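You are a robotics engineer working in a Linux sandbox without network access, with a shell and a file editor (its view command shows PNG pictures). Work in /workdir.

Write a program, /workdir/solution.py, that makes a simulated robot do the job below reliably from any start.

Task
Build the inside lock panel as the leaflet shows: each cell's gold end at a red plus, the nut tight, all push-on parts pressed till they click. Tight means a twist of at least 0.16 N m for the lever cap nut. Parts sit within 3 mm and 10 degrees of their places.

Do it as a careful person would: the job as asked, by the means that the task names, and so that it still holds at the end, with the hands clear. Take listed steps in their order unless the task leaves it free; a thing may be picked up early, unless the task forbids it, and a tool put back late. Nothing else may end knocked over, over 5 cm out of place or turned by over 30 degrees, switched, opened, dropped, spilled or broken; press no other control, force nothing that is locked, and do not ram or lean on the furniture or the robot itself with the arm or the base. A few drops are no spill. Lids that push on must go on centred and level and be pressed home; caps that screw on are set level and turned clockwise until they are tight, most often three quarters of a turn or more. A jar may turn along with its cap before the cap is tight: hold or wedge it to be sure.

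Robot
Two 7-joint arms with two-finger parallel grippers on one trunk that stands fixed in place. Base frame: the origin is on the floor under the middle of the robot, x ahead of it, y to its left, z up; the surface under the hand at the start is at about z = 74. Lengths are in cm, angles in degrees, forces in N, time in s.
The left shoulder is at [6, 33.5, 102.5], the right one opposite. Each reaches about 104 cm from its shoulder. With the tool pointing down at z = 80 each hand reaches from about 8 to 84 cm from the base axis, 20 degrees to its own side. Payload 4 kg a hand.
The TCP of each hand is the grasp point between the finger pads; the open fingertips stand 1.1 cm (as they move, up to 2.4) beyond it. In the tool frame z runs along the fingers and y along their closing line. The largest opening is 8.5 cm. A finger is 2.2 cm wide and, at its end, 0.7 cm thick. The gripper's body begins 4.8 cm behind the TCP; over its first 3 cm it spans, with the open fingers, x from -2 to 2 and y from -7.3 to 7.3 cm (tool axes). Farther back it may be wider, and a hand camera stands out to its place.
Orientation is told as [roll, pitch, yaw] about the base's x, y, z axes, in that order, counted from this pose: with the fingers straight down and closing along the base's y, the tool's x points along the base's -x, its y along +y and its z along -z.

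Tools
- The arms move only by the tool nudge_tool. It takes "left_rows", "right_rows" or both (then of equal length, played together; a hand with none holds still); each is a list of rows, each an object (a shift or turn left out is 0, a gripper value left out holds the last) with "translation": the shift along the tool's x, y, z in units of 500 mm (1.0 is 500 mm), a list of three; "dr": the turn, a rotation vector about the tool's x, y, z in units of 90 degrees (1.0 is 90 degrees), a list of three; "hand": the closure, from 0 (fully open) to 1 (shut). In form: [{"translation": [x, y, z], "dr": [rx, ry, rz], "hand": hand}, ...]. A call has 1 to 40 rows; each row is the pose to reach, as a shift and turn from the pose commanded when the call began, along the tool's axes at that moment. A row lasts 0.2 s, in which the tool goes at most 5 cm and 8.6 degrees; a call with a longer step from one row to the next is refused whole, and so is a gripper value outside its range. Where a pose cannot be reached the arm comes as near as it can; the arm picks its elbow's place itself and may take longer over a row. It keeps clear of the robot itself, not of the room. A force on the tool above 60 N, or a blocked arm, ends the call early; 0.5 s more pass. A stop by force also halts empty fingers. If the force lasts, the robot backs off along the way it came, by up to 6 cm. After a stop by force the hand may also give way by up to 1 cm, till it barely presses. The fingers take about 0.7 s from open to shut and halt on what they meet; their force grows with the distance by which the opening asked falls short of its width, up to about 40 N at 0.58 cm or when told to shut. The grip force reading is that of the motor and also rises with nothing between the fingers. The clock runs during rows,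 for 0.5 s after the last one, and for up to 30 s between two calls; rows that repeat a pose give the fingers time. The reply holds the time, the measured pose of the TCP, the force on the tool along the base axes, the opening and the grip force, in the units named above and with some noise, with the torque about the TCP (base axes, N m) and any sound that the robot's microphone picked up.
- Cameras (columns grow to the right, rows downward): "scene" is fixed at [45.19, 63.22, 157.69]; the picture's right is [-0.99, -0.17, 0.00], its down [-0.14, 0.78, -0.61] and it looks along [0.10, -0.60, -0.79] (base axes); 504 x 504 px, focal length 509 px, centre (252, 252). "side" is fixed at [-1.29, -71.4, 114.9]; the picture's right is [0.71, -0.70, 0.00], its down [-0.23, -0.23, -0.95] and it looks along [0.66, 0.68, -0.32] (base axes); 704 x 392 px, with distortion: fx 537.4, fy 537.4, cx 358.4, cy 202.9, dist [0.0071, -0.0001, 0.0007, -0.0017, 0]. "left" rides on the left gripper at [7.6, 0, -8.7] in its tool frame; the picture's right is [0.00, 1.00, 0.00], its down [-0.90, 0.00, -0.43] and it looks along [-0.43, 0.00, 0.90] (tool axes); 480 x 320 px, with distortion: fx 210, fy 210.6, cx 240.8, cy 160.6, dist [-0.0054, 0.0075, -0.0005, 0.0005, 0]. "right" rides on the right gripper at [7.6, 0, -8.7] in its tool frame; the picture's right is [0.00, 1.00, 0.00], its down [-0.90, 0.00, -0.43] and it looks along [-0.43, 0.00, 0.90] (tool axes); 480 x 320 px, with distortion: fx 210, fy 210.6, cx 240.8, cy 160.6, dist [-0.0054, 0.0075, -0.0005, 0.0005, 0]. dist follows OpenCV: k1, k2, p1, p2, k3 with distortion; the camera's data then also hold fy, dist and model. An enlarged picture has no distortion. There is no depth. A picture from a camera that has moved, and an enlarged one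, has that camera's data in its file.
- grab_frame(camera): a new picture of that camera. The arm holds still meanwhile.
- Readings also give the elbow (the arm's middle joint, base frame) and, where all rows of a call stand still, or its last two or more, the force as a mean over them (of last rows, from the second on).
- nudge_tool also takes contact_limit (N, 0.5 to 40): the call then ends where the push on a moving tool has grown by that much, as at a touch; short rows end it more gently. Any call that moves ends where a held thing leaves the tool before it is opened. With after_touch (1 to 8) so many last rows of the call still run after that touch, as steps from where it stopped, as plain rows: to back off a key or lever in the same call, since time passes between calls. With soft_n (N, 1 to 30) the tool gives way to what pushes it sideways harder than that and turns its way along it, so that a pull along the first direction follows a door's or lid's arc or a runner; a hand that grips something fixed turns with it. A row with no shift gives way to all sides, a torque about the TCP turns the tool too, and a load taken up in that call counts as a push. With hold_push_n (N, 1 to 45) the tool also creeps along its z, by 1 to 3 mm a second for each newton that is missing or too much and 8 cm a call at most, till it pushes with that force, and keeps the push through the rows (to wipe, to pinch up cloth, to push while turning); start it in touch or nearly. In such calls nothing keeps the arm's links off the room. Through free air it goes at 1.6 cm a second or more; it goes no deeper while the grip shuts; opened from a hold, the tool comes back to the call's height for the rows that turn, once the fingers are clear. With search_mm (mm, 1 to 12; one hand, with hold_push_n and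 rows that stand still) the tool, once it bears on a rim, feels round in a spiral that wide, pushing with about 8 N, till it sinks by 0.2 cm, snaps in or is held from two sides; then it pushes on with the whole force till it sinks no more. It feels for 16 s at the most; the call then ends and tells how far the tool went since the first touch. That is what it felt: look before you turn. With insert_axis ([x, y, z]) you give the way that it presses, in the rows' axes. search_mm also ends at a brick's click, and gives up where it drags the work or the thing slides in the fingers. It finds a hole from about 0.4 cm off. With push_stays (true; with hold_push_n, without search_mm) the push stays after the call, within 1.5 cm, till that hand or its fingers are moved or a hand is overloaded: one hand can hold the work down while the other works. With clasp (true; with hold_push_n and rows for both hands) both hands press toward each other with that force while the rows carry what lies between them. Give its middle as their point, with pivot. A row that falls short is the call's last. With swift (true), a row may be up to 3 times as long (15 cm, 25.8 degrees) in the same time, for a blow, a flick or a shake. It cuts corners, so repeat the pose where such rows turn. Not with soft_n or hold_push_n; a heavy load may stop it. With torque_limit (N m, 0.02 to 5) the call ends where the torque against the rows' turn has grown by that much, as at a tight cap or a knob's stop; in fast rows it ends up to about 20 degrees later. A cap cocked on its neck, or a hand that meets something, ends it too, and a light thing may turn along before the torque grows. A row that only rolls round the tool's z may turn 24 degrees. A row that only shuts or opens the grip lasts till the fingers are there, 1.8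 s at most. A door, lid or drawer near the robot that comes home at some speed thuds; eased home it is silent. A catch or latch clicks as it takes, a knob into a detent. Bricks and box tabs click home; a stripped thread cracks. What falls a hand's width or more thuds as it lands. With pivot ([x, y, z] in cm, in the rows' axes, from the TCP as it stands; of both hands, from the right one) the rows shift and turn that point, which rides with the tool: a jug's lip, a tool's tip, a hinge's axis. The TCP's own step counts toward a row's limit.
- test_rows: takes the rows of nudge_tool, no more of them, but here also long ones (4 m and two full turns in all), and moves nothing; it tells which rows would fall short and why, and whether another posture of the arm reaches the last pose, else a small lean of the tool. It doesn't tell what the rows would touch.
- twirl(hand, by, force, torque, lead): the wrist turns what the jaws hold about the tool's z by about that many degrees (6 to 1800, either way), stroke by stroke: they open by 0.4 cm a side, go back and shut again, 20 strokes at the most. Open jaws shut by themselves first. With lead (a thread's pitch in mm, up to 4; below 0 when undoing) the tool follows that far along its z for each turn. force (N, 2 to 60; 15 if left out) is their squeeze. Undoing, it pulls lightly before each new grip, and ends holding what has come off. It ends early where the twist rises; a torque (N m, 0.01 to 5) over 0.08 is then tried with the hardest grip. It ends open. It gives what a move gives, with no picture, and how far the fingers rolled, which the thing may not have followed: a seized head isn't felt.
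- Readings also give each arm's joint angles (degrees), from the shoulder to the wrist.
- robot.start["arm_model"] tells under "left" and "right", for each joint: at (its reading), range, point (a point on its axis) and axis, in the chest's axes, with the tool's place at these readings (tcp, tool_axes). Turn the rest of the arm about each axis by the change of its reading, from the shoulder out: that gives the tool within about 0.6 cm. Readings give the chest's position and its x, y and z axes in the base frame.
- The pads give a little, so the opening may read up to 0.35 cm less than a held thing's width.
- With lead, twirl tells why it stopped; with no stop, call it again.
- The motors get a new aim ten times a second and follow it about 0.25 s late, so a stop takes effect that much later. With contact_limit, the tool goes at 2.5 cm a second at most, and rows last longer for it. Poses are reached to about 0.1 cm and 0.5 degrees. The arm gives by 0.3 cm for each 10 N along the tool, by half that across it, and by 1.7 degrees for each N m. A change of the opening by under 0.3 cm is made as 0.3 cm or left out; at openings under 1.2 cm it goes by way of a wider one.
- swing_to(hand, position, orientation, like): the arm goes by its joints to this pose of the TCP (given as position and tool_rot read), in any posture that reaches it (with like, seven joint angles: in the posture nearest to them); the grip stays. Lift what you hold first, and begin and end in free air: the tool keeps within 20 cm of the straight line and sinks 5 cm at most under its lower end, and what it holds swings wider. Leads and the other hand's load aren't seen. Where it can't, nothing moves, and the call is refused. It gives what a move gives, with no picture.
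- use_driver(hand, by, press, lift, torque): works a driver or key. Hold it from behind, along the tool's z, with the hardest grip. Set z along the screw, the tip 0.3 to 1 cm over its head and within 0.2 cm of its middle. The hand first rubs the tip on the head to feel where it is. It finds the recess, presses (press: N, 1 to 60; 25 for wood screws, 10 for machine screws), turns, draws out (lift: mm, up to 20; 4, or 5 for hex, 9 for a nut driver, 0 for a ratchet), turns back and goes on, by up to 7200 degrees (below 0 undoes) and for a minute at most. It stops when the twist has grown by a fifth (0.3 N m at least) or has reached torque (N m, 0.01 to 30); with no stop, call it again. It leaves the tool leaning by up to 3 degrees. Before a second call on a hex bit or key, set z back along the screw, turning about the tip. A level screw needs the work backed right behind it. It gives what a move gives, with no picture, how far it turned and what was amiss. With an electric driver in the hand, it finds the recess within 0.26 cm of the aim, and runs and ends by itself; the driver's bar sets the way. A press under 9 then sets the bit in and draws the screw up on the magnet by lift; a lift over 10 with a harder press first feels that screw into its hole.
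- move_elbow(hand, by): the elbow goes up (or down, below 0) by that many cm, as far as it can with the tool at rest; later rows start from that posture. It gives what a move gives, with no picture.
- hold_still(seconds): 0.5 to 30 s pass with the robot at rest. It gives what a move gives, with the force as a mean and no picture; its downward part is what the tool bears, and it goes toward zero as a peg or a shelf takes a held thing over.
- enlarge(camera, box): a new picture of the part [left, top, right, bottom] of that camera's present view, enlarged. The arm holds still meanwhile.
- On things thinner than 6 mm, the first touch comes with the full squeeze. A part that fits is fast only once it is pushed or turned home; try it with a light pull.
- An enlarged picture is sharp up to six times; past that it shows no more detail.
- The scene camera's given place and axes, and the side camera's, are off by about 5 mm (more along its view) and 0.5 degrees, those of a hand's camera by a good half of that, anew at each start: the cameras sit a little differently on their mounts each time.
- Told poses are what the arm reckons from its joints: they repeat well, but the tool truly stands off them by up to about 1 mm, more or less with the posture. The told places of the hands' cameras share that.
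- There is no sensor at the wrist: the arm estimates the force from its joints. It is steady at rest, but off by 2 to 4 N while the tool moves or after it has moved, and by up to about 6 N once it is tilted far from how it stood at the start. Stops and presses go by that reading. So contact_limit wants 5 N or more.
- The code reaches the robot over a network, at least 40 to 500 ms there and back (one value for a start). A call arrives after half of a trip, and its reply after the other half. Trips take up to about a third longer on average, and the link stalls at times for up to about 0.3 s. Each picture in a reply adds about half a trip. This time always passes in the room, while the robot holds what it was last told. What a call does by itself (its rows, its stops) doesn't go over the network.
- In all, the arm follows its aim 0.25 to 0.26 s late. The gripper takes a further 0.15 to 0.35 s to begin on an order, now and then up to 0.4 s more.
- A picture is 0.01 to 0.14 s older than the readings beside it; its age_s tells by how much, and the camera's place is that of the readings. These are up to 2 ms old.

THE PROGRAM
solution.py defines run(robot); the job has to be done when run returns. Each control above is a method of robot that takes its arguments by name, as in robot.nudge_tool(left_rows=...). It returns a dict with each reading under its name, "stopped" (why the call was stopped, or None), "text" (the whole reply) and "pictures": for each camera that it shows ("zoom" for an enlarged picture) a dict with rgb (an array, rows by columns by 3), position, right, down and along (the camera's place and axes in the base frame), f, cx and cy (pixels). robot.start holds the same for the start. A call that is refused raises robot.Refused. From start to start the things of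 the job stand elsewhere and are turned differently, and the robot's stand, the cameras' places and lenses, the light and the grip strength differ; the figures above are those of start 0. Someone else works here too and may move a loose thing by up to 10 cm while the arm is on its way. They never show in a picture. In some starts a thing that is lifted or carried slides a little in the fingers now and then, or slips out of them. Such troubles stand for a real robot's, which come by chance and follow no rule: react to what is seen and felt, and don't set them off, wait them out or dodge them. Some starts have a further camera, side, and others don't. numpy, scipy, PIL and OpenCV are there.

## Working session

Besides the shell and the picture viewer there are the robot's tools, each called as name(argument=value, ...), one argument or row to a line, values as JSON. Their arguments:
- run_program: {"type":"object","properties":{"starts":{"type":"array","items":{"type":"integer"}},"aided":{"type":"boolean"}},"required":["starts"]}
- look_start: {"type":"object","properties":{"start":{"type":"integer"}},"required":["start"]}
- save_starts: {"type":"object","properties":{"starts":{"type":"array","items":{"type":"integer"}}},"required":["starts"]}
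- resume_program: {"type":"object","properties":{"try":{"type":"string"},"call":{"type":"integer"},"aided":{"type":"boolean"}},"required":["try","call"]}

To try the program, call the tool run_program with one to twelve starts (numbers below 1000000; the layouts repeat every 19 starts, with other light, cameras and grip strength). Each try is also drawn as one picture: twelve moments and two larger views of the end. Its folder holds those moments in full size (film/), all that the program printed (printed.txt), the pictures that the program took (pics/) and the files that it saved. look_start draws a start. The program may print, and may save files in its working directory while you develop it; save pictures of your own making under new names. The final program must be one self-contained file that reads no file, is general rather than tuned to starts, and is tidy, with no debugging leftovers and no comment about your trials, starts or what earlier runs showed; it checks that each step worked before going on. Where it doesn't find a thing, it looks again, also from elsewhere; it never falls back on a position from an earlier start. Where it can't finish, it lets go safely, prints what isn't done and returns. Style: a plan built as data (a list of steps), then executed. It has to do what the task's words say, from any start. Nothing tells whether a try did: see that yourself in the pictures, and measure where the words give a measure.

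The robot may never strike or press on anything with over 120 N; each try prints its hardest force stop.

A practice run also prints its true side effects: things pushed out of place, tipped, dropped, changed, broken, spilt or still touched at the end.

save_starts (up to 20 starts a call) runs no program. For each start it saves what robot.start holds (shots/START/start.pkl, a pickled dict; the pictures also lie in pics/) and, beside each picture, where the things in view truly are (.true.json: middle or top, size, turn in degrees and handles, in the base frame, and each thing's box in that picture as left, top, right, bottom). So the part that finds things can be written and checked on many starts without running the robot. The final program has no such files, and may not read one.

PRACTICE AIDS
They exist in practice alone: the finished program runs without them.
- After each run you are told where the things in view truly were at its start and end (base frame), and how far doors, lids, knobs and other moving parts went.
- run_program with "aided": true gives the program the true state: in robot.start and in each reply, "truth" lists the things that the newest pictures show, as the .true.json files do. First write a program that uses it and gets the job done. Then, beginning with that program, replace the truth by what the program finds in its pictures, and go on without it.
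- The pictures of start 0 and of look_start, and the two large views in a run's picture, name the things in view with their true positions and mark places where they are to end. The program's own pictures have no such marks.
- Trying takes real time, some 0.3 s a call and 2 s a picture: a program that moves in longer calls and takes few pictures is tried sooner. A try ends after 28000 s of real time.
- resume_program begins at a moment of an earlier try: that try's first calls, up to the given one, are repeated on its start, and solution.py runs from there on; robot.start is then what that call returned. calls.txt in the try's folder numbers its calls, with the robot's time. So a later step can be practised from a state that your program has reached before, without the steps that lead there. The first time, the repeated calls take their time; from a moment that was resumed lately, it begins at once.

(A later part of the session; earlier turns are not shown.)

```bash
cd /workdir && ls && wc -l src/* && cat mk.sh && cat debug.py
```

```text
ba0.py
ba1.py
cal.pkl
ch0.py
collect.py
debug.py
dev.py
dims.py
exp.py
harness.py
lib0.py
lib1.py
mk.sh
mont.py
pan.json
pan0.py
pan1.py
parts0.py
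pics
pr.sh
py
rec0.py
runs
shapes0.py
shots
show_truth.py
sm.py
solution.py
src
start0
t_fit.py
tri.py
view
vw.py
  123 src/a_geometry.py
  106 src/b_parts.py
  204 src/c_fit.py
  181 src/d_arm.py
  200 src/e_chart.py
   91 src/f_route.py
  352 src/g_work.py
   46 src/h_plan.py
 1303 total
cd /workdir; cat src/[a-z]_*.py $1 > solution.py


# ================= development wrapper (not part of the final program)
import pickle, time, traceback
np.set_printoptions(precision=2, suppress=True, linewidth=200)
def v6(T): return np.r_[T[:3,3],rotvec(T)]
class D:
    f=None; link=None; views=[]; depth=0; b=None; tag=''; truth={}
def log(*a):
    if D.f is None: D.f=open('log.txt','w')
    print(f"{D.link.readings.get('time_s',0) if D.link else 0:7.1f}",'  '*D.depth+' '.join(str(x) for x in a),file=D.f,flush=True)
_call=Link.call
def call(self,control,**a):
    D.link=self; self.n=getattr(self,'n',0)+1
    try: r=_call(self,control,**a)
    except Trouble as t: log('REFUSED',control,t); raise
    extra=[l.split(': the force on the tool changed')[0][:260] for l in r['text'].splitlines() if not l.startswith(('time_s','left_','right_','chest','stops so far')) and 'joints allow' not in l]
    opts={k:v for k,v in a.items() if not k.endswith('_rows') and k not in('like','position','orientation','hand','camera','box')}
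    name=a.get('hand') or ('left' if 'left_rows' in a else 'right')
    if control in('nudge_tool','twirl','swing_to') and (extra or opts):
        p=np.array(r[name+'_position'])
        if D.b: p=p+[x for x in D.b.arms if x.name==name][0].offset-D.b.panel[:3,3]-Z*tip_length(r[name+'_grip_width'])
        log(f'#{self.n}',control[:5],name[0],opts,'tip',p,'F',r[name+'_force'],'w',r[name+'_grip_width'],extra or '')
    for t in r.get('truth',[]): D.truth[t['name'] if t['name']!='battery cell' else (t['name'],*np.round(t['centre']))]=t
    return r
Link.call=call
_picture=Arm.picture
def picture(self,box):
    v=_picture(self,box)
    v.rec=dict(tag=D.tag,n=self.link.n,arm=self.name,told=v.told,f=v.f,centre=v.centre,rgb=v.rgb.astype(np.uint8),tool=self.pose,opening=self.opening,mount=self.mount,truth=self.link.readings.get('truth'))
    D.views.append(v.rec); D.view=v; return v
Arm.picture=picture
def wrapm(cls,name,after=None,before=None):
    f=getattr(cls,name)
    def g(self,*a,**k):
        old=D.tag; D.tag=name; t=time.process_time()
        if isinstance(self,Bench): D.b=self
        pre=before(self,*a) if before else None
        D.depth+=1
        try: r=f(self,*a,**k)
        except Trouble as e: D.depth-=1; log(name,'TROUBLE',e); D.tag=old; raise
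        D.depth-=1; D.tag=old
        if after: after(self,r,pre,*a)
        return r
    setattr(cls,name,g)
def rel(T): return (inverse(D.b.panel)@T)
def note(kind,T,view=None):
    view=view or D.view; view.rec.update(kind=kind.name,P=T); return round(agreement(kind.shape,T,[view]),2)
_recognise,_triangulate=recognise,triangulate
def recognise(kind,view,spot,*a):
    T,s=_recognise(kind,view,spot,*a); note(kind,T,view); log('recognise',kind.name,f'#{view.rec["n"]}',v6(rel(T)),round(s,2)); return T,s
def triangulate(kind,T,views):
    T,s=_triangulate(kind,T,views); note(kind,T,views[1]); log('triangulate',v6(rel(T)),round(s,2)); return T,s
_measure=measure
def measure(kind,T,view,*a,**k):
    P,s=_measure(kind,T,view,*a,**k)
    if D.tag=='confirm': note(kind,P,view); log('confirm',f'#{view.rec["n"]}',(P-T)[:3,3],round(s,2))
    return P,s
_refine=refine
def refine(shape,T,views,spread,frame=None,seeds=None):
    P=_refine(shape,T,views,spread,frame,seeds)
    if D.tag=='inspect':
        kind=[a.load.kind for a in D.b.arms if a.load][0]; free=_refine(shape,P,views,(.3,.3,.5,.5,4,spread[5]),frame)
        log('inspect',f'#{views[0].rec["n"]}',v6(inverse(frame)@P@inverse(T)@frame),'free',v6(inverse(frame)@free@inverse(T)@frame)[[0,2,4]],'ag',note(kind,P,views[0]),'y',round(apply(inverse(frame)@P,shape.middle)[1],2))
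    if D.tag=='align':
        log('align',f'#{views[0].rec["n"]}',v6(inverse(D.b.panel@inverse(T)@frame)@P@inverse(T)@frame)[[0,1,5]],'n',len(confirmed(shape,P,views)),'ag',round(agreement(shape,P,views),2)); views[0].rec.update(panel=P,blockers=views[0].blockers,marks=shape.marks)
    return P
wrapm(Bench,'find_panel',lambda s,r,p:log('panel',v6(s.panel),s.polarity))
wrapm(Bench,'calibrate',lambda s,r,p,a:log('calibrated',a.name,v6(r),v6(a.mount)))
for n in('survey','look_round','examine'): wrapm(Bench,n)
wrapm(Bench,'find',before=lambda s,k,*a:log('FIND',k.name,f'#{s.link.n}'))
wrapm(Route,'first_leg',lambda s,r,p,*a:log('route',r[0].name,'w',r[1].width,'fits',r[1].fits,'tilt',round(angle((r[2]@r[1].tool)[:3,2],-Z)),'cost',round(s.cost(r[0],r[1],r[2]),2),'stop',None if r[3] is None else v6(rel(r[3])),'cpu',round(time.process_time()-p,1)),lambda *a:time.process_time())
wrapm(Builder,'pick',lambda s,r,p,a,*x:log('picked w',a.opening),lambda s,*a:log('PICK',f'#{s.link.n}'))
for n in('confirm','inspect','align'): wrapm(Builder,n)
for n in('set_down','insert','press','screw','recover'): wrapm(Builder,n,before=lambda s,*a,n=n:log(n.upper(),f'#{s.link.n}'))
wrapm(Builder,'fit',lambda s,r,p,st:log('DONE',st.kind.name))
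_run=run
def run(robot):
    try: _run(robot)
    except Exception: log(traceback.format_exc()); print(traceback.format_exc()[-120:])
    finally: pickle.dump(dict(views=D.views,panel=D.b.panel,polarity=D.b.polarity,chart=(np.minimum(D.b.table.colour,2)*120).astype(np.uint8)),open('data.pkl','wb')); log('cpu',time.process_time())
```

```bash
cd /workdir && cat src/a_geometry.py src/b_parts.py
```

```text
"""Build the inside lock panel: radio module, cells, cover, trim rings, controls, lever and nut.

Lengths are in cm, angles in degrees, forces in N. A pose is a 4 x 4 matrix.
"""
import itertools
import math
from dataclasses import dataclass, field

import cv2
import numpy as np
from scipy.spatial.transform import Rotation

X, Y, Z = np.eye(3)


class Trouble(Exception):
    """A step did not work."""


# ---------------------------------------------------------------- geometry

def turn(axis, degrees):
    T = np.eye(4)
    T[:3, :3] = Rotation.from_rotvec(np.asarray(axis, float) * degrees, degrees=True).as_matrix()
    return T


def shift(x=0.0, y=0.0, z=0.0):
    T = np.eye(4)
    T[:3, 3] = x, y, z
    return T


def twist(v):
    """The pose of a shift v[:3] and a rotation vector v[3:]."""
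    return shift(*v[:3]) @ turn(v[3:], 1.0)


def inverse(T):
    out = np.eye(4)
    out[:3, :3] = T[:3, :3].T
    out[:3, 3] = -T[:3, :3].T @ T[:3, 3]
    return out


def about(point, T):
    """The motion T, with its turn made about the point."""
    return shift(*point) @ T @ shift(*-point)


def apply(T, points):
    return np.asarray(points, float) @ T[:3, :3].T + T[:3, 3]


def rotvec(T):
    return Rotation.from_matrix(T[:3, :3]).as_rotvec(degrees=True)


def angle(a, b):
    return np.degrees(np.arctan2(np.linalg.norm(np.cross(a, b)), np.dot(a, b)))


def heading(v):
    return np.degrees(np.arctan2(v[1], v[0]))


def wrap(degrees):
    return (degrees + 180.0) % 360.0 - 180.0


def distance(A, B):
    return float(np.linalg.norm(A[:3, 3] - B[:3, 3]))


def circle(r, z, x=0.0, y=0.0, n=36):
    a = np.arange(n) * 2 * np.pi / n
    return np.stack([x + r * np.cos(a), y + r * np.sin(a), np.full(n, z)], 1)


def rectangle(half_x, half_y, z, x=0.0, y=0.0):
    return np.array([(x + i * half_x, y + j * half_y, z) for i, j in ((1, -1), (1, 1), (-1, 1), (-1, -1))])


def cross_mark(long, short, z, x, y):
    arm = np.array([(long, -short, 0.0), (long, short, 0.0), (short, short, 0.0)])
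    return np.vstack([apply(shift(x, y, z) @ turn(Z, a), arm) for a in (0, 90, 180, 270)])


def lathe(*profile, x=0.0, y=0.0):
    """The corners of a round solid with the given (radius, height) profile."""
    return np.vstack([circle(r, z, x, y) for r, z in profile])


def stack(*loops):
    return np.vstack(loops)


def lattice(low, high, step):
    """Points that fill a box."""
    return np.array(list(itertools.product(*(np.linspace(a, b, math.ceil((b - a) / step) + 1) for a, b in zip(low, high)))))


@dataclass
class Shape:
    """What a camera sees of a thing: outlines of convex solids, and flat anticlockwise marks."""
    solids: list = field(default_factory=list)
    marks: list = field(default_factory=list)

    @property
    def corners(self):
        return np.vstack(self.solids + self.marks)

    @property
    def box(self):
        return self.corners.min(0), self.corners.max(0)

    @property
    def middle(self):
        return np.mean(self.box, axis=0)

    @property
    def size(self):
        return np.ptp(self.corners, axis=0).max()


# ---------------------------------------------------------------- the panel and its parts
# The panel's frame lies on the table under the middle of the shell, with y toward the lamp.
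# A part's frame lies under its middle as it is fitted; a cell's lies on its axis, with x toward the gold end.

TABLE_HEIGHT, LOOSE_HEIGHT = 74.0, 2.8
SOCKET, BAY, SPINDLE, BLADE, PIN, LAMP = -5.8, -9.6, 1.2, 6.8, 11.6, 15.1
SLOTS = [-14.64 + 1.81 * i for i in range(4)]
SIGN_X, SIGN_Z = 1.3, 1.87
FRONT = turn(X, 90)
LYING = turn(X, -90)

# Boxes (low, high) that enclose the finished panel on its board.
PANEL_BLOCKS = [((-5.6, -19.1, 0), (5.6, 19.1, 0.9)), ((-4.7, -18.0, 0), (4.7, 18.0, 2.2)),
                ((-3.6, -16.9, 0), (3.6, 16.9, 4.9)), ((-1.7, -0.5, 0), (1.7, 13.0, 8.2))]
BAY_LEDGE = rectangle(2.886, 6.465, 3.17, y=BAY)


def panel_shape(polarity):
    """The panel's clear marks, with each slot's plus on the given side of x."""
    marks = [circle(0.24, 3.57, x, y) for x in (-2.6, 2.6) for y in (-2.0, 15.8)]
    marks += [rectangle(0.43, 0.125, 4.8, y=BLADE), circle(0.22, 4.8, y=PIN), circle(0.3, 3.83, y=LAMP)]
    for side, y in zip(polarity, SLOTS):
        marks += [cross_mark(0.55, 0.15, SIGN_Z, side * SIGN_X, y), rectangle(0.125, 0.45, SIGN_Z, -side * SIGN_X, y)]
    return Shape(marks=marks)


@dataclass(eq=False)
class Kind:
    """A kind of thing.

    probes: points on it, by the colour that they have.
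    period: the turn about z after which it looks the same, 0 if it is round.
    grip: how it is held for fitting: its width there, the fingertips' height, and the fingers' turn from closing along y.
    rests: the poses in which it lies on the table, each with the (turn, width) pairs that the fingers can take it by.
    sure: the share of its edges that a picture must confirm.
    """
    name: str
    shape: Shape
    probes: dict
    period: int
    grip: tuple = ()
    rests: list = field(default_factory=lambda: [(np.eye(4), [])])
    sure: float = 0.58

    def ways_to_lie(self, step=None):
        """Its rests with its middle over the origin, in turns fine enough to recognise it by."""
        centred = [shift(*-apply(rest, self.shape.middle)[:2]) @ rest for rest, _ in self.rests]
        yaws = np.arange(0, self.period or 1, step or min(15, 60 / self.shape.size))
        return [turn(Z, yaw) @ rest for rest in centred for yaw in yaws]

    def twins(self, T):
        """The poses that can't be told from T."""
        return [T @ turn(Z, yaw) for yaw in range(0, 360, self.period or 20)]


def upright(*sides):
    return [(np.eye(4), list(sides))]


def ring(name, outer, inner):
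    return Kind(name, Shape(marks=[circle(outer - 0.05, 0.8), circle(inner, 0.8)]),
                {"other": circle((outer + inner) / 2, 0.8, n=8)}, 0, (2 * outer, 0.2, 90), upright((0, 2 * outer)), 0.72)


BOARD = Kind("board", Shape(marks=[rectangle(5.5, 19.0, 0.6)]),
             {"brown": [(x, y, 0.8) for x in (-4.9, 4.9) for y in (-17, -14, -4, 0, 4, 14, 17)],
              "other": rectangle(4.5, 18.3, 0.8), "table": stack(rectangle(4.5, 21.5, 0), rectangle(0, 23, 0))}, 180)
LARGE_RING = ring("large trim ring", 2.35, 1.71)
MEDIUM_RING = ring("medium trim ring", 1.85, 1.31)
SMALL_RING = ring("small trim ring", 1.5, 1.01)
NUT = Kind("lever cap nut", Shape(marks=[circle(1.27, 1.31)]),
           {"other": circle(0.6, 1.4, n=6)}, 0, (2.6, 0.3, 90), upright((0, 2.6)), 0.45)
LENS = Kind("lamp lens", Shape([lathe((0.69, 0), (0.69, 1.1), (0.55, 1.3))], [circle(0.55, 1.3)]),
            {"orange": circle(0.3, 1.0, n=4)}, 0, (1.4, 0.3, 90), upright((0, 1.4)))
BUTTON = Kind("privacy button", Shape([lathe((1.11, 0), (1.11, 1.49), (0.95, 1.6))], [circle(0.51, 1.61)]),
              {"red": circle(0.2, 1.6, n=4)}, 0, (2.3, 0.4, 90), upright((0, 2.3)), 0.5)
TURN_PIECE = Kind(
    "turn piece",
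    Shape([lathe((1.37, 0), (1.37, 0.62)), stack(rectangle(1.33, 0.38, 0.7), rectangle(1.33, 0.38, 2.03))],
          [rectangle(1.12, 0.1, 2.11)]),
    {"other": rectangle(0.3, 0.8, 0.7)}, 180, (0.85, 0.95, 0), upright((0, 2.8), (45, 2.8), (90, 2.8), (135, 2.8)), 0.66)
LEVER = Kind(
    "paddle lever",
    Shape([lathe((1.58, 0), (1.58, 2.32)),
           stack(rectangle(4.62, 1.17, 1.53, x=-5.62), rectangle(4.62, 1.17, 2.29, x=-5.62)),
           stack(rectangle(0.5, 1.17, 0.08, x=-9.73), rectangle(0.5, 1.17, 1.6, x=-9.73))],
          [rectangle(0.43, 0.43, 2.4)]),
    {"other": [(x, 0, 2.3) for x in (1, -1.5, -3.5, -5.5, -7.5, -9.5)]}, 360, (3.2, 0.5, 0), upright((0, 3.2)))
COVER = Kind(
    "cell bay cover",
    Shape([stack(rectangle(2.89, 6.39, 0), rectangle(2.89, 6.39, 1.19))],
          [rectangle(1.31, 0.09, 1.3, y=side * y) for side in (1, -1) for y in (4.71, 5.11, 5.51)]),
    {"dark": stack(rectangle(2.2, 5.6, 1.3), rectangle(2.2, 2.0, 1.3))}, 180, (5.8, 0.45, 90), upright((90, 5.8)))
MODULE = Kind(
    "radio module",
    Shape([stack(rectangle(1.7, 0.5, 0.02), rectangle(1.7, 0.5, 2.79))],
          [apply(FRONT, rectangle(1.2, 0.61, 0.5, y=1.8))]
          + [apply(FRONT, rectangle(0.1, 0.25, 0.5, x=0.4 * k, y=0.45)) for k in range(-3, 4)]),
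    {"blue": [(x, -0.2, z) for x in (-1.45, 1.45) for z in (1.0, 2.5)]}, 360, (1.0, 1.6, 0),
    [(shift(z=0.5) @ LYING @ shift(z=-1.4), [(90, 3.4), (0, 2.8)]), (np.eye(4), [(0, 1.0), (90, 3.4)])])
CELL = Kind(
    "cell", Shape([apply(turn(Y, 90), lathe((0.65, -2.45), (0.7, -2.4), (0.7, 2.4), (0.65, 2.45)))]),
    {"green": lattice((-2, -0.4, 0.6), (-1.2, 0.4, 0.6), 0.4), "gold": lattice((1.2, -0.4, 0.6), (2, 0.4, 0.6), 0.4)}, 360,
    (1.42, -0.3, 0), [(shift(z=0.71), [(0, 1.42), (90, 5.0)])])
```

```bash
cd /workdir && cat src/c_fit.py src/d_arm.py
```

```text
# ---------------------------------------------------------------- fitting shapes to pictures

class View:
    """An undistorted picture with its camera, and the boxes (pose, low, high) that hide things in it."""

    def __init__(self, picture, mount, blockers=(), offset=0.0):
        axes = np.stack([picture["right"], picture["down"], picture["along"]], 1)
        self.told = shift(*np.add(picture["position"], offset))
        self.told[:3, :3] = Rotation.from_matrix(axes).as_matrix()
        self.pose = self.told @ mount
        self.f = picture["f"]
        self.centre = np.array([picture["cx"], picture["cy"]]) - 0.5
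        self.rgb = np.ascontiguousarray(picture["rgb"]).astype(np.float32)
        self.soft = cv2.GaussianBlur(self.rgb, (0, 0), 0.9)
        self.blockers = list(blockers)

    @property
    def eye(self):
        return self.pose[:3, 3]

    def project(self, points, pose=None):
        local = apply(inverse(self.pose if pose is None else pose), points)
        return self.centre + self.f * local[..., :2] / np.maximum(local[..., 2:], 1e-3)

    def scale(self, point):
        """Pixels for each cm at this point."""
        return self.f / max(apply(inverse(self.pose), point)[2], 1e-3)

    def colours(self, uv):
        uv = np.asarray(uv, np.float32)
        return cv2.remap(self.soft, uv[..., 0], uv[..., 1], cv2.INTER_LINEAR, borderMode=cv2.BORDER_REPLICATE)

    def shows(self, points, border=3):
        uv = self.project(points)
        seen = np.all((uv >= border) & (uv < np.array(self.rgb.shape[1::-1]) - border - 1), axis=-1)
        for T, low, high in self.blockers:
            eye = apply(inverse(T), self.eye)
            ray = apply(inverse(T), points) - eye
            ray[np.abs(ray) < 1e-9] = 1e-9
            a, b = (np.asarray(low) - eye) / ray, (np.asarray(high) - eye) / ray
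            enter, leave = np.minimum(a, b).max(-1), np.maximum(a, b).min(-1)
            seen &= (enter > leave) | (enter > 1.0) | (leave < 0.0)
        return seen


def along_loop(loop, step):
    """Evenly spaced points on a closed polygon, and its direction at them."""
    edges = np.roll(loop, -1, 0) - loop
    lengths = np.linalg.norm(edges, axis=1) + 1e-9
    ends = np.cumsum(lengths)
    n = max(8, int(ends[-1] / step))
    s = (np.arange(n) + 0.5) * ends[-1] / n
    i = np.searchsorted(ends, s)
    directions = edges[i] / lengths[i, None]
    return loop[i] + directions * (s - ends[i] + lengths[i])[:, None], directions


def edges_of(shape, T, view):
    """The shape's visible edge points: in its own frame, in the picture, and their normals there."""
    step = 5.0 / view.scale(T[:3, 3])
    eye = apply(inverse(T), view.eye)
    hulls, samples = [], []
    for solid in shape.solids:
        uv = view.project(apply(T, solid)).astype(np.float32)
        order = cv2.convexHull(uv, returnPoints=False).ravel()
        hulls.append(uv[order])
        samples.append(along_loop(solid[order], step))
    for i, (points, directions) in enumerate(samples):
        uv = view.project(apply(T, points))
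        outer = np.ones(len(points), bool)
        for hull in hulls[:i] + hulls[i + 1:]:
            side = np.roll(hull, -1, 0) - hull
            to = uv[:, None] - hull
            outer &= np.any(side[:, 0] * to[..., 1] - side[:, 1] * to[..., 0] < 0, axis=1)
        samples[i] = points[outer], directions[outer]
    for mark in shape.marks:
        if angle(np.cross(mark, np.roll(mark, -1, 0)).sum(0), eye - mark[0]) < 80:
            samples.append(along_loop(mark, step))
    points = np.vstack([np.zeros((0, 3))] + [p for p, _ in samples])
    directions = np.vstack([np.zeros((0, 3))] + [d for _, d in samples])
    seen = view.shows(apply(T, points))
    points, directions = points[seen], directions[seen]
    uv = view.project(apply(T, points))
    tangent = view.project(apply(T, points + 0.01 * directions)) - uv
    tangent /= np.linalg.norm(tangent, axis=1, keepdims=True) + 1e-12
    return points, uv, tangent[:, ::-1] * (1, -1)


def match_edges(shape, T, view, reach):
    """For each edge point, the picture's best edge within `reach` pixels along the normal."""
    points, uv, normals = edges_of(shape, T, view)
    if not len(points):
        return points, uv, normals, np.zeros(0), np.zeros(0)
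    s = np.arange(-reach - 1.5, reach + 1.6, 0.5)
    profile = view.colours(uv[:, None] + s[:, None] * normals[:, None])
    slope = np.linalg.norm(profile[:, 4:] - profile[:, :-4], axis=2) / 2
    s = s[2:-2]
    peak = (slope[:, 1:-1] >= slope[:, :-2]) & (slope[:, 1:-1] > slope[:, 2:])
    worth = peak * np.sqrt(slope[:, 1:-1]) * np.exp(-0.5 * (s[1:-1] / (0.8 * reach)) ** 2)
    i, rows = worth.argmax(1) + 1, np.arange(len(points))
    before, top, after = slope[rows, i - 1], slope[rows, i], slope[rows, i + 1]
    offset = s[i] + 0.25 * np.clip((before - after) / np.minimum(before - 2 * top + after, -1e-6), -1, 1)
    weight = peak[rows, i - 1] * np.clip((top - 2.5) / 8.0, 0.0, 1.0)
    return points, uv + offset[:, None] * normals, normals, weight, offset


def confirmed(shape, T, views):
    """For each visible edge point of the shape, whether its picture has an edge there."""
    good = []
    for view in views:
        *_, weight, offset = match_edges(shape, T, view, 3.0)
        good.append((weight > 0.2) & (np.abs(offset) < max(1.2, 0.03 * view.scale(T[:3, 3]))))
    return np.concatenate(good)


def agreement(shape, T, views):
    good = confirmed(shape, T, views)
    return float(good.sum() / max(len(good), 25))


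def adjust(shape, views, arrange, spread, seeds=None):
    """The values v, each near 0 within its spread, for which the poses arrange(v, view) fit the pictures best."""
    spread = np.asarray(spread, float)
    free, v = np.flatnonzero(spread), np.zeros(len(spread))
    for round_, reach in enumerate((6, 6, 4, 3, 2.5, 2.5)):
        normal_matrix = np.diag(1.0 / spread[free] ** 2)
        gradient = -v[free] / spread[free] ** 2
        for i, view in enumerate(views):
            now = arrange(v, view)
            near = seeds[i] if seeds and round_ == 0 else now
            points, found, normals, weight, offset = match_edges(shape, near, view, reach)
            base = view.project(apply(now, points))
            moved = [view.project(apply(arrange(v + 0.01 * np.eye(len(v))[k], view), points)) for k in free]
            J = np.stack([((m - base) * normals).sum(1) / 0.01 for m in moved], 1)
            weight = weight / (1.0 + (offset / (0.45 * reach)) ** 2) ** 2 / 4.0
            normal_matrix += J.T @ (J * weight[:, None])
            gradient += J.T @ (weight * ((found - base) * normals).sum(1))
        v[free] += np.linalg.solve(normal_matrix, gradient)
    return v


def refine(shape, T, views, spread, frame=None, seeds=None):
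    """Fit the pose to the pictures' edges. `spread` is the doubt in the six freedoms of `frame`."""
    frame = shift(*T[:3, 3]) if frame is None else frame
    local = inverse(frame) @ T
    return frame @ twist(adjust(shape, views, lambda v, _: frame @ twist(v) @ local, spread, seeds)) @ local


def calibrate(shape, T, views):
    """From views of a fixed thing: its pose, and how the camera sits off its told place."""
    def arrange(v, view):
        return view.pose @ inverse(view.told @ twist(v[6:])) @ T @ twist(v[:6])

    seeds = [search(shape, [T], view, 1.5)[0] for view in views]
    v = adjust(shape, views, arrange, (1, 1, 1, 0.1, 0.1, 2) + (0.4,) * 6, seeds)
    return T @ twist(v[:6]), twist(v[6:])


def edge_maps(view, shrink):
    """Edge strength for twelve directions, in a shrunken picture."""
    small = cv2.resize(view.soft, None, fx=1 / shrink, fy=1 / shrink, interpolation=cv2.INTER_AREA)
    gx, gy = cv2.Sobel(small, -1, 1, 0) / 8, cv2.Sobel(small, -1, 0, 1) / 8
    size = np.sqrt((gx ** 2 + gy ** 2).sum(2)) + 1e-6
    maps = []
    for a in (np.arange(12) * np.pi / 12).tolist():
        across = np.linalg.norm(gx * math.cos(a) + gy * math.sin(a), axis=2)
        maps.append((across / size) ** 6 * size / (size + 10.0))
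    return np.array(maps)


def direction_bins(normals):
    return np.round(np.arctan2(normals[:, 1], normals[:, 0]) * 12 / np.pi).astype(int) % 12


def slid_sum(maps, uv, reach):
    """The sum of each map at its spot, for all shifts of the spots by up to reach = (columns, rows)."""
    size = 2 * np.asarray(reach) + 1
    total = np.zeros(size[::-1], np.float32)
    for values, corner in zip(maps, np.round(uv).astype(int) - reach):
        low, high = np.maximum(corner, 0), np.minimum(corner + size, values.shape[::-1])
        if np.all(high > low):
            (a, b), (c, d) = low - corner, high - corner
            total[b:d, a:c] += values[low[1]:high[1], low[0]:high[0]]
    return total


def search(shape, guesses, view, span, axes=(X, Y)):
    """Slide each guess by up to `span` along two axes; the poses, best first."""
    maps = edge_maps(view, 2)
    r = int(np.ceil(span * view.scale(guesses[0][:3, 3]) / 2))
    results = []
    for T in guesses:
        points, uv, normals = edges_of(shape, T, view)
        if len(points) < 8:
            results.append((0.0, T))
            continue
        score = slid_sum([maps[b] for b in direction_bins(normals)], uv / 2 - 0.25, (r, r))
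        row, col = np.unravel_index(score.argmax(), score.shape)
        middle = apply(T, points.mean(0))
        J = np.stack([view.project(middle + a * 0.1) - view.project(middle) for a in axes], 1) / 0.1
        step = np.linalg.solve(J, 2 * np.array([col - r, row - r])) @ np.array(axes)
        results.append((score.max() / (len(points) + 20), shift(*step) @ T))
    return [T for _, T in sorted(results, key=lambda result: -result[0])]

# ---------------------------------------------------------------- the arms

DOWN = turn(Y, 180)
EYE = np.array([7.6, 0.0, -8.7])
CAMERA = shift(*EYE) @ turn(Y, -25.5) @ turn(Z, 90)
SIGHT = turn(Y, -10)[:3, 2]
FULL_OPENING = 8.5


def tip_length(opening):
    """How far the fingertips stand beyond the TCP."""
    return float(np.interp(opening, (0, 1.5, 3, 4.5, 6, 7.25, 8.5), (2.39, 2.41, 2.34, 2.16, 1.88, 1.54, 1.09)))


def finger_boxes(opening):
    """Boxes (low, high) in the tool frame that enclose the fingers and their links."""
    tip, gap = tip_length(opening), opening / 2
    right = [((-1.15, gap - 0.03, tip - 3.9), (1.15, gap + 0.8, tip + 0.05)),
             ((-0.85, gap + 0.6, tip - 3.9), (0.85, gap + 1.55, tip - 0.5)),
             ((-2.0, min(gap, 2.0), -9.0), (2.0, 7.3, tip - 3.6))]
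    return right + [((lo[0], -hi[1], lo[2]), (hi[0], -lo[1], hi[2])) for lo, hi in right]


def hand_points(opening):
    """Points in the tool frame that fill the fingers, the camera and the wrist."""
    boxes = finger_boxes(opening) + [((2, -3, -14), (10.5, 3, -6.7)), ((-4.5, -4.5, -27), (4.5, 4.5, -9))]
    return np.vstack([lattice(low, high, min(np.subtract(high, low).min(), 4.5) / 1.5) for low, high in boxes])


def tool_pose(position, yaw, lean=(0.0, 0.0, 0.0)):
    return shift(*position) @ turn(lean, 1.0) @ turn(Z, yaw) @ DOWN


class Link:
    """The robot, and its newest readings."""

    def __init__(self, robot):
        self.robot, self.readings, self.clicked = robot, robot.start, False

    def call(self, control, **arguments):
        try:
            reply = getattr(self.robot, control)(**arguments)
        except self.robot.Refused as refusal:
            raise Trouble(f"{control} was refused: {refusal}") from None
        if "time_s" in reply:
            self.readings = reply
        heard = " ".join(line for line in reply["text"].splitlines() if line.startswith("heard"))
        self.clicked |= "snap" in heard or "click" in heard
        return reply


class Arm:
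    def __init__(self, link, name):
        self.link, self.name = link, name
        self.side = 1 if name == "left" else -1
        start = link.robot.start
        model = start["arm_model"][name]
        shoulder, elbow, wrist = (np.array(model["point"][i]) for i in (1, 3, 5))
        self.shoulder = np.array(start["chest position"]) + shoulder @ np.array(start["chest axes"])
        self.upper, self.fore = np.linalg.norm(elbow - shoulder), np.linalg.norm(wrist - elbow)
        self.hand = np.linalg.norm(model["tcp"] - wrist)
        self.rest = tool_pose((32, self.side * 52, 104), self.side * 110)
        self.mount, self.offset = np.eye(4), np.zeros(3)
        self.load = None

    def reading(self, what):
        return self.link.readings[f"{self.name}_{what}"]

    @property
    def pose(self):
        roll, pitch, yaw = self.reading("tool_rot")
        return shift(*self.offset + self.reading("position")) @ turn(Z, yaw) @ turn(Y, pitch) @ turn(X, roll) @ DOWN

    @property
    def opening(self):
        return self.reading("grip_width")

    def posture(self, T):
        """The spare reach at this pose, and the joint angles that take it with the elbow up."""
        z = T[:3, 2]
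        line = T[:3, 3] - self.hand * z - self.shoulder
        span = np.linalg.norm(line)
        line /= span
        up = Z - line[2] * line
        ahead = min((span ** 2 + self.upper ** 2 - self.fore ** 2) / (2 * span), self.upper)
        upper = ahead * line + np.sqrt(self.upper ** 2 - ahead ** 2) * up / np.linalg.norm(up)
        fore = (span * line - upper) / self.fore
        hinge = np.array([-line[1], line[0], 0.0]) / np.hypot(line[0], line[1])
        lift = heading((upper[2], np.cross(Z, upper) @ hinge))
        swivel = heading((z @ np.cross(hinge, fore), z @ hinge))
        joints = (-self.side * heading(line), lift, 0.0, angle(upper, fore),
                  self.side * swivel, angle(fore, z), -self.side * heading(fore @ T[:3, :3]))
        return min(self.upper + self.fore - span, span - 27.0), joints

    def arc(self, start, goal):
        """Poses on the way that the joints take from one pose to another."""
        for base, lift, _, elbow, swivel, bend, roll in np.linspace(self.posture(start)[1], self.posture(goal)[1], 25):
            yield (shift(*self.shoulder) @ turn(Z, -self.side * base) @ turn(Y, lift) @ shift(z=self.upper)
                   @ turn(Y, elbow) @ shift(z=self.fore) @ turn(Z, self.side * swivel) @ turn(Y, bend)
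                   @ turn(Z, 180 + self.side * roll) @ shift(z=self.hand))

    def ease(self, T):
        """How well the arm can take this pose: above 0 it can, and 1 is at ease."""
        spare, (*_, swivel, bend, roll) = self.posture(T)
        return min((spare - 1.0) / 5.0, (111.0 - bend) / 12.0, (bend - 15.0) / 15.0,
                   (160.0 - max(abs(swivel), abs(roll))) / 30.0, (30.0 + self.side * T[1, 3]) / 12.0, 1.0)

    def raised(self, T, height):
        """The pose lifted to at least this height, and drawn in where that is out of reach."""
        T = shift(z=max(0.0, height - T[2, 3])) @ T
        while self.posture(T)[0] < 0.8 and np.linalg.norm((T[:3, 3] - self.shoulder)[:2]) > 50:
            T = shift(*0.3 * np.cross(self.outward(T[:3, 3]), Z)) @ T
        return T

    def outward(self, point):
        """The axis about which the tool leans to point away from the shoulder."""
        return turn(Z, heading(point - self.shoulder) - 90)[:3, 0]

    def viewpoints(self, target, span, yaws, lean=(0.0, 0.0, 0.0)):
        """Poses within reach from which the camera sees the target `span` away, the most upright first."""
        for extra in (0, 8, 16, 24, 32):
            for yaw in yaws:
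                T = tool_pose((0, 0, 0), yaw, lean + extra * self.outward(target))
                T = shift(*(target - apply(T, EYE + span * SIGHT))) @ T
                if self.ease(T) > 0.15:
                    yield T

    def line(self, goal, step):
        """Poses on the straight way to the goal."""
        start = self.pose
        swing = rotvec(inverse(start) @ goal)
        n = max(1, int(np.ceil(max(distance(start, goal) / step, np.linalg.norm(swing) / 7.0))))
        return [shift(*t * (goal - start)[:3, 3]) @ start @ turn(swing, t) for t in np.arange(1, n + 1) / n]

    def rows(self, poses):
        steps = [inverse(self.pose) @ T for T in poses]
        return [{"translation": (S[:3, 3] / 50).tolist(), "dr": (rotvec(S) / 90).tolist()} for S in steps]

    def nudge(self, rows, **options):
        return self.link.call("nudge_tool", **{f"{self.name}_rows": rows}, **options)

    def move(self, goal, step=3.5, **options):
        """Go straight to the goal; tells why the move was stopped, or None."""
        poses = self.line(goal, max(step, distance(self.pose, goal) / 38))
        return self.nudge(self.rows(poses + poses[-1:]), **options)["stopped"]

    def settle(self, goal):
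        """Take up what is left of the way to the goal."""
        for _ in range(3):
            if distance(self.pose, goal) < 0.03 and np.linalg.norm(rotvec(inverse(self.pose) @ goal)) < 0.3:
                return
            if self.move(goal):
                raise Trouble("the hand was stopped on its way")

    def push(self, force, **options):
        return self.nudge([{}] * 6, hold_push_n=force, **options)

    def swing(self, goal):
        orientation = Rotation.from_matrix((goal @ DOWN)[:3, :3]).as_euler("xyz", degrees=True)
        return self.link.call("swing_to", hand=self.name, position=(goal[:3, 3] - self.offset).tolist(),
                              orientation=orientation.tolist(), like=list(map(float, self.posture(goal)[1])))["stopped"]

    def grip(self, opening):
        self.nudge([{"hand": float(np.clip(1 - opening / FULL_OPENING, 0, 1))}] * 2)

    def picture(self, box):
        picture = self.link.call("enlarge", camera=self.name, box=[int(v) for v in box])["pictures"]["zoom"]
        return View(picture, self.mount, [(self.pose, *b) for b in finger_boxes(self.opening)], self.offset)

    def look(self, points, margin=0.8):
        """An enlarged picture that shows these points with a margin round them."""
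        full = self.link.robot.start["pictures"][self.name]
        local = apply(inverse(self.pose @ CAMERA), np.atleast_2d(points))
        uv = np.array([full["cx"], full["cy"]]) + full["f"] * local[:, :2] / np.maximum(local[:, 2:], 1.0)
        frame = np.array(full["rgb"].shape[1::-1], float)
        need = np.ptp(uv, axis=0) + 2 * margin * full["f"] / max(local[:, 2].min(), 1.0)
        size = frame * np.clip((need / frame).max(), 1 / 6, 1)
        corner = np.clip((uv.min(0) + uv.max(0) - size) / 2, 0, frame - size)
        return self.picture(np.round([*corner, *(corner + size)]))
```

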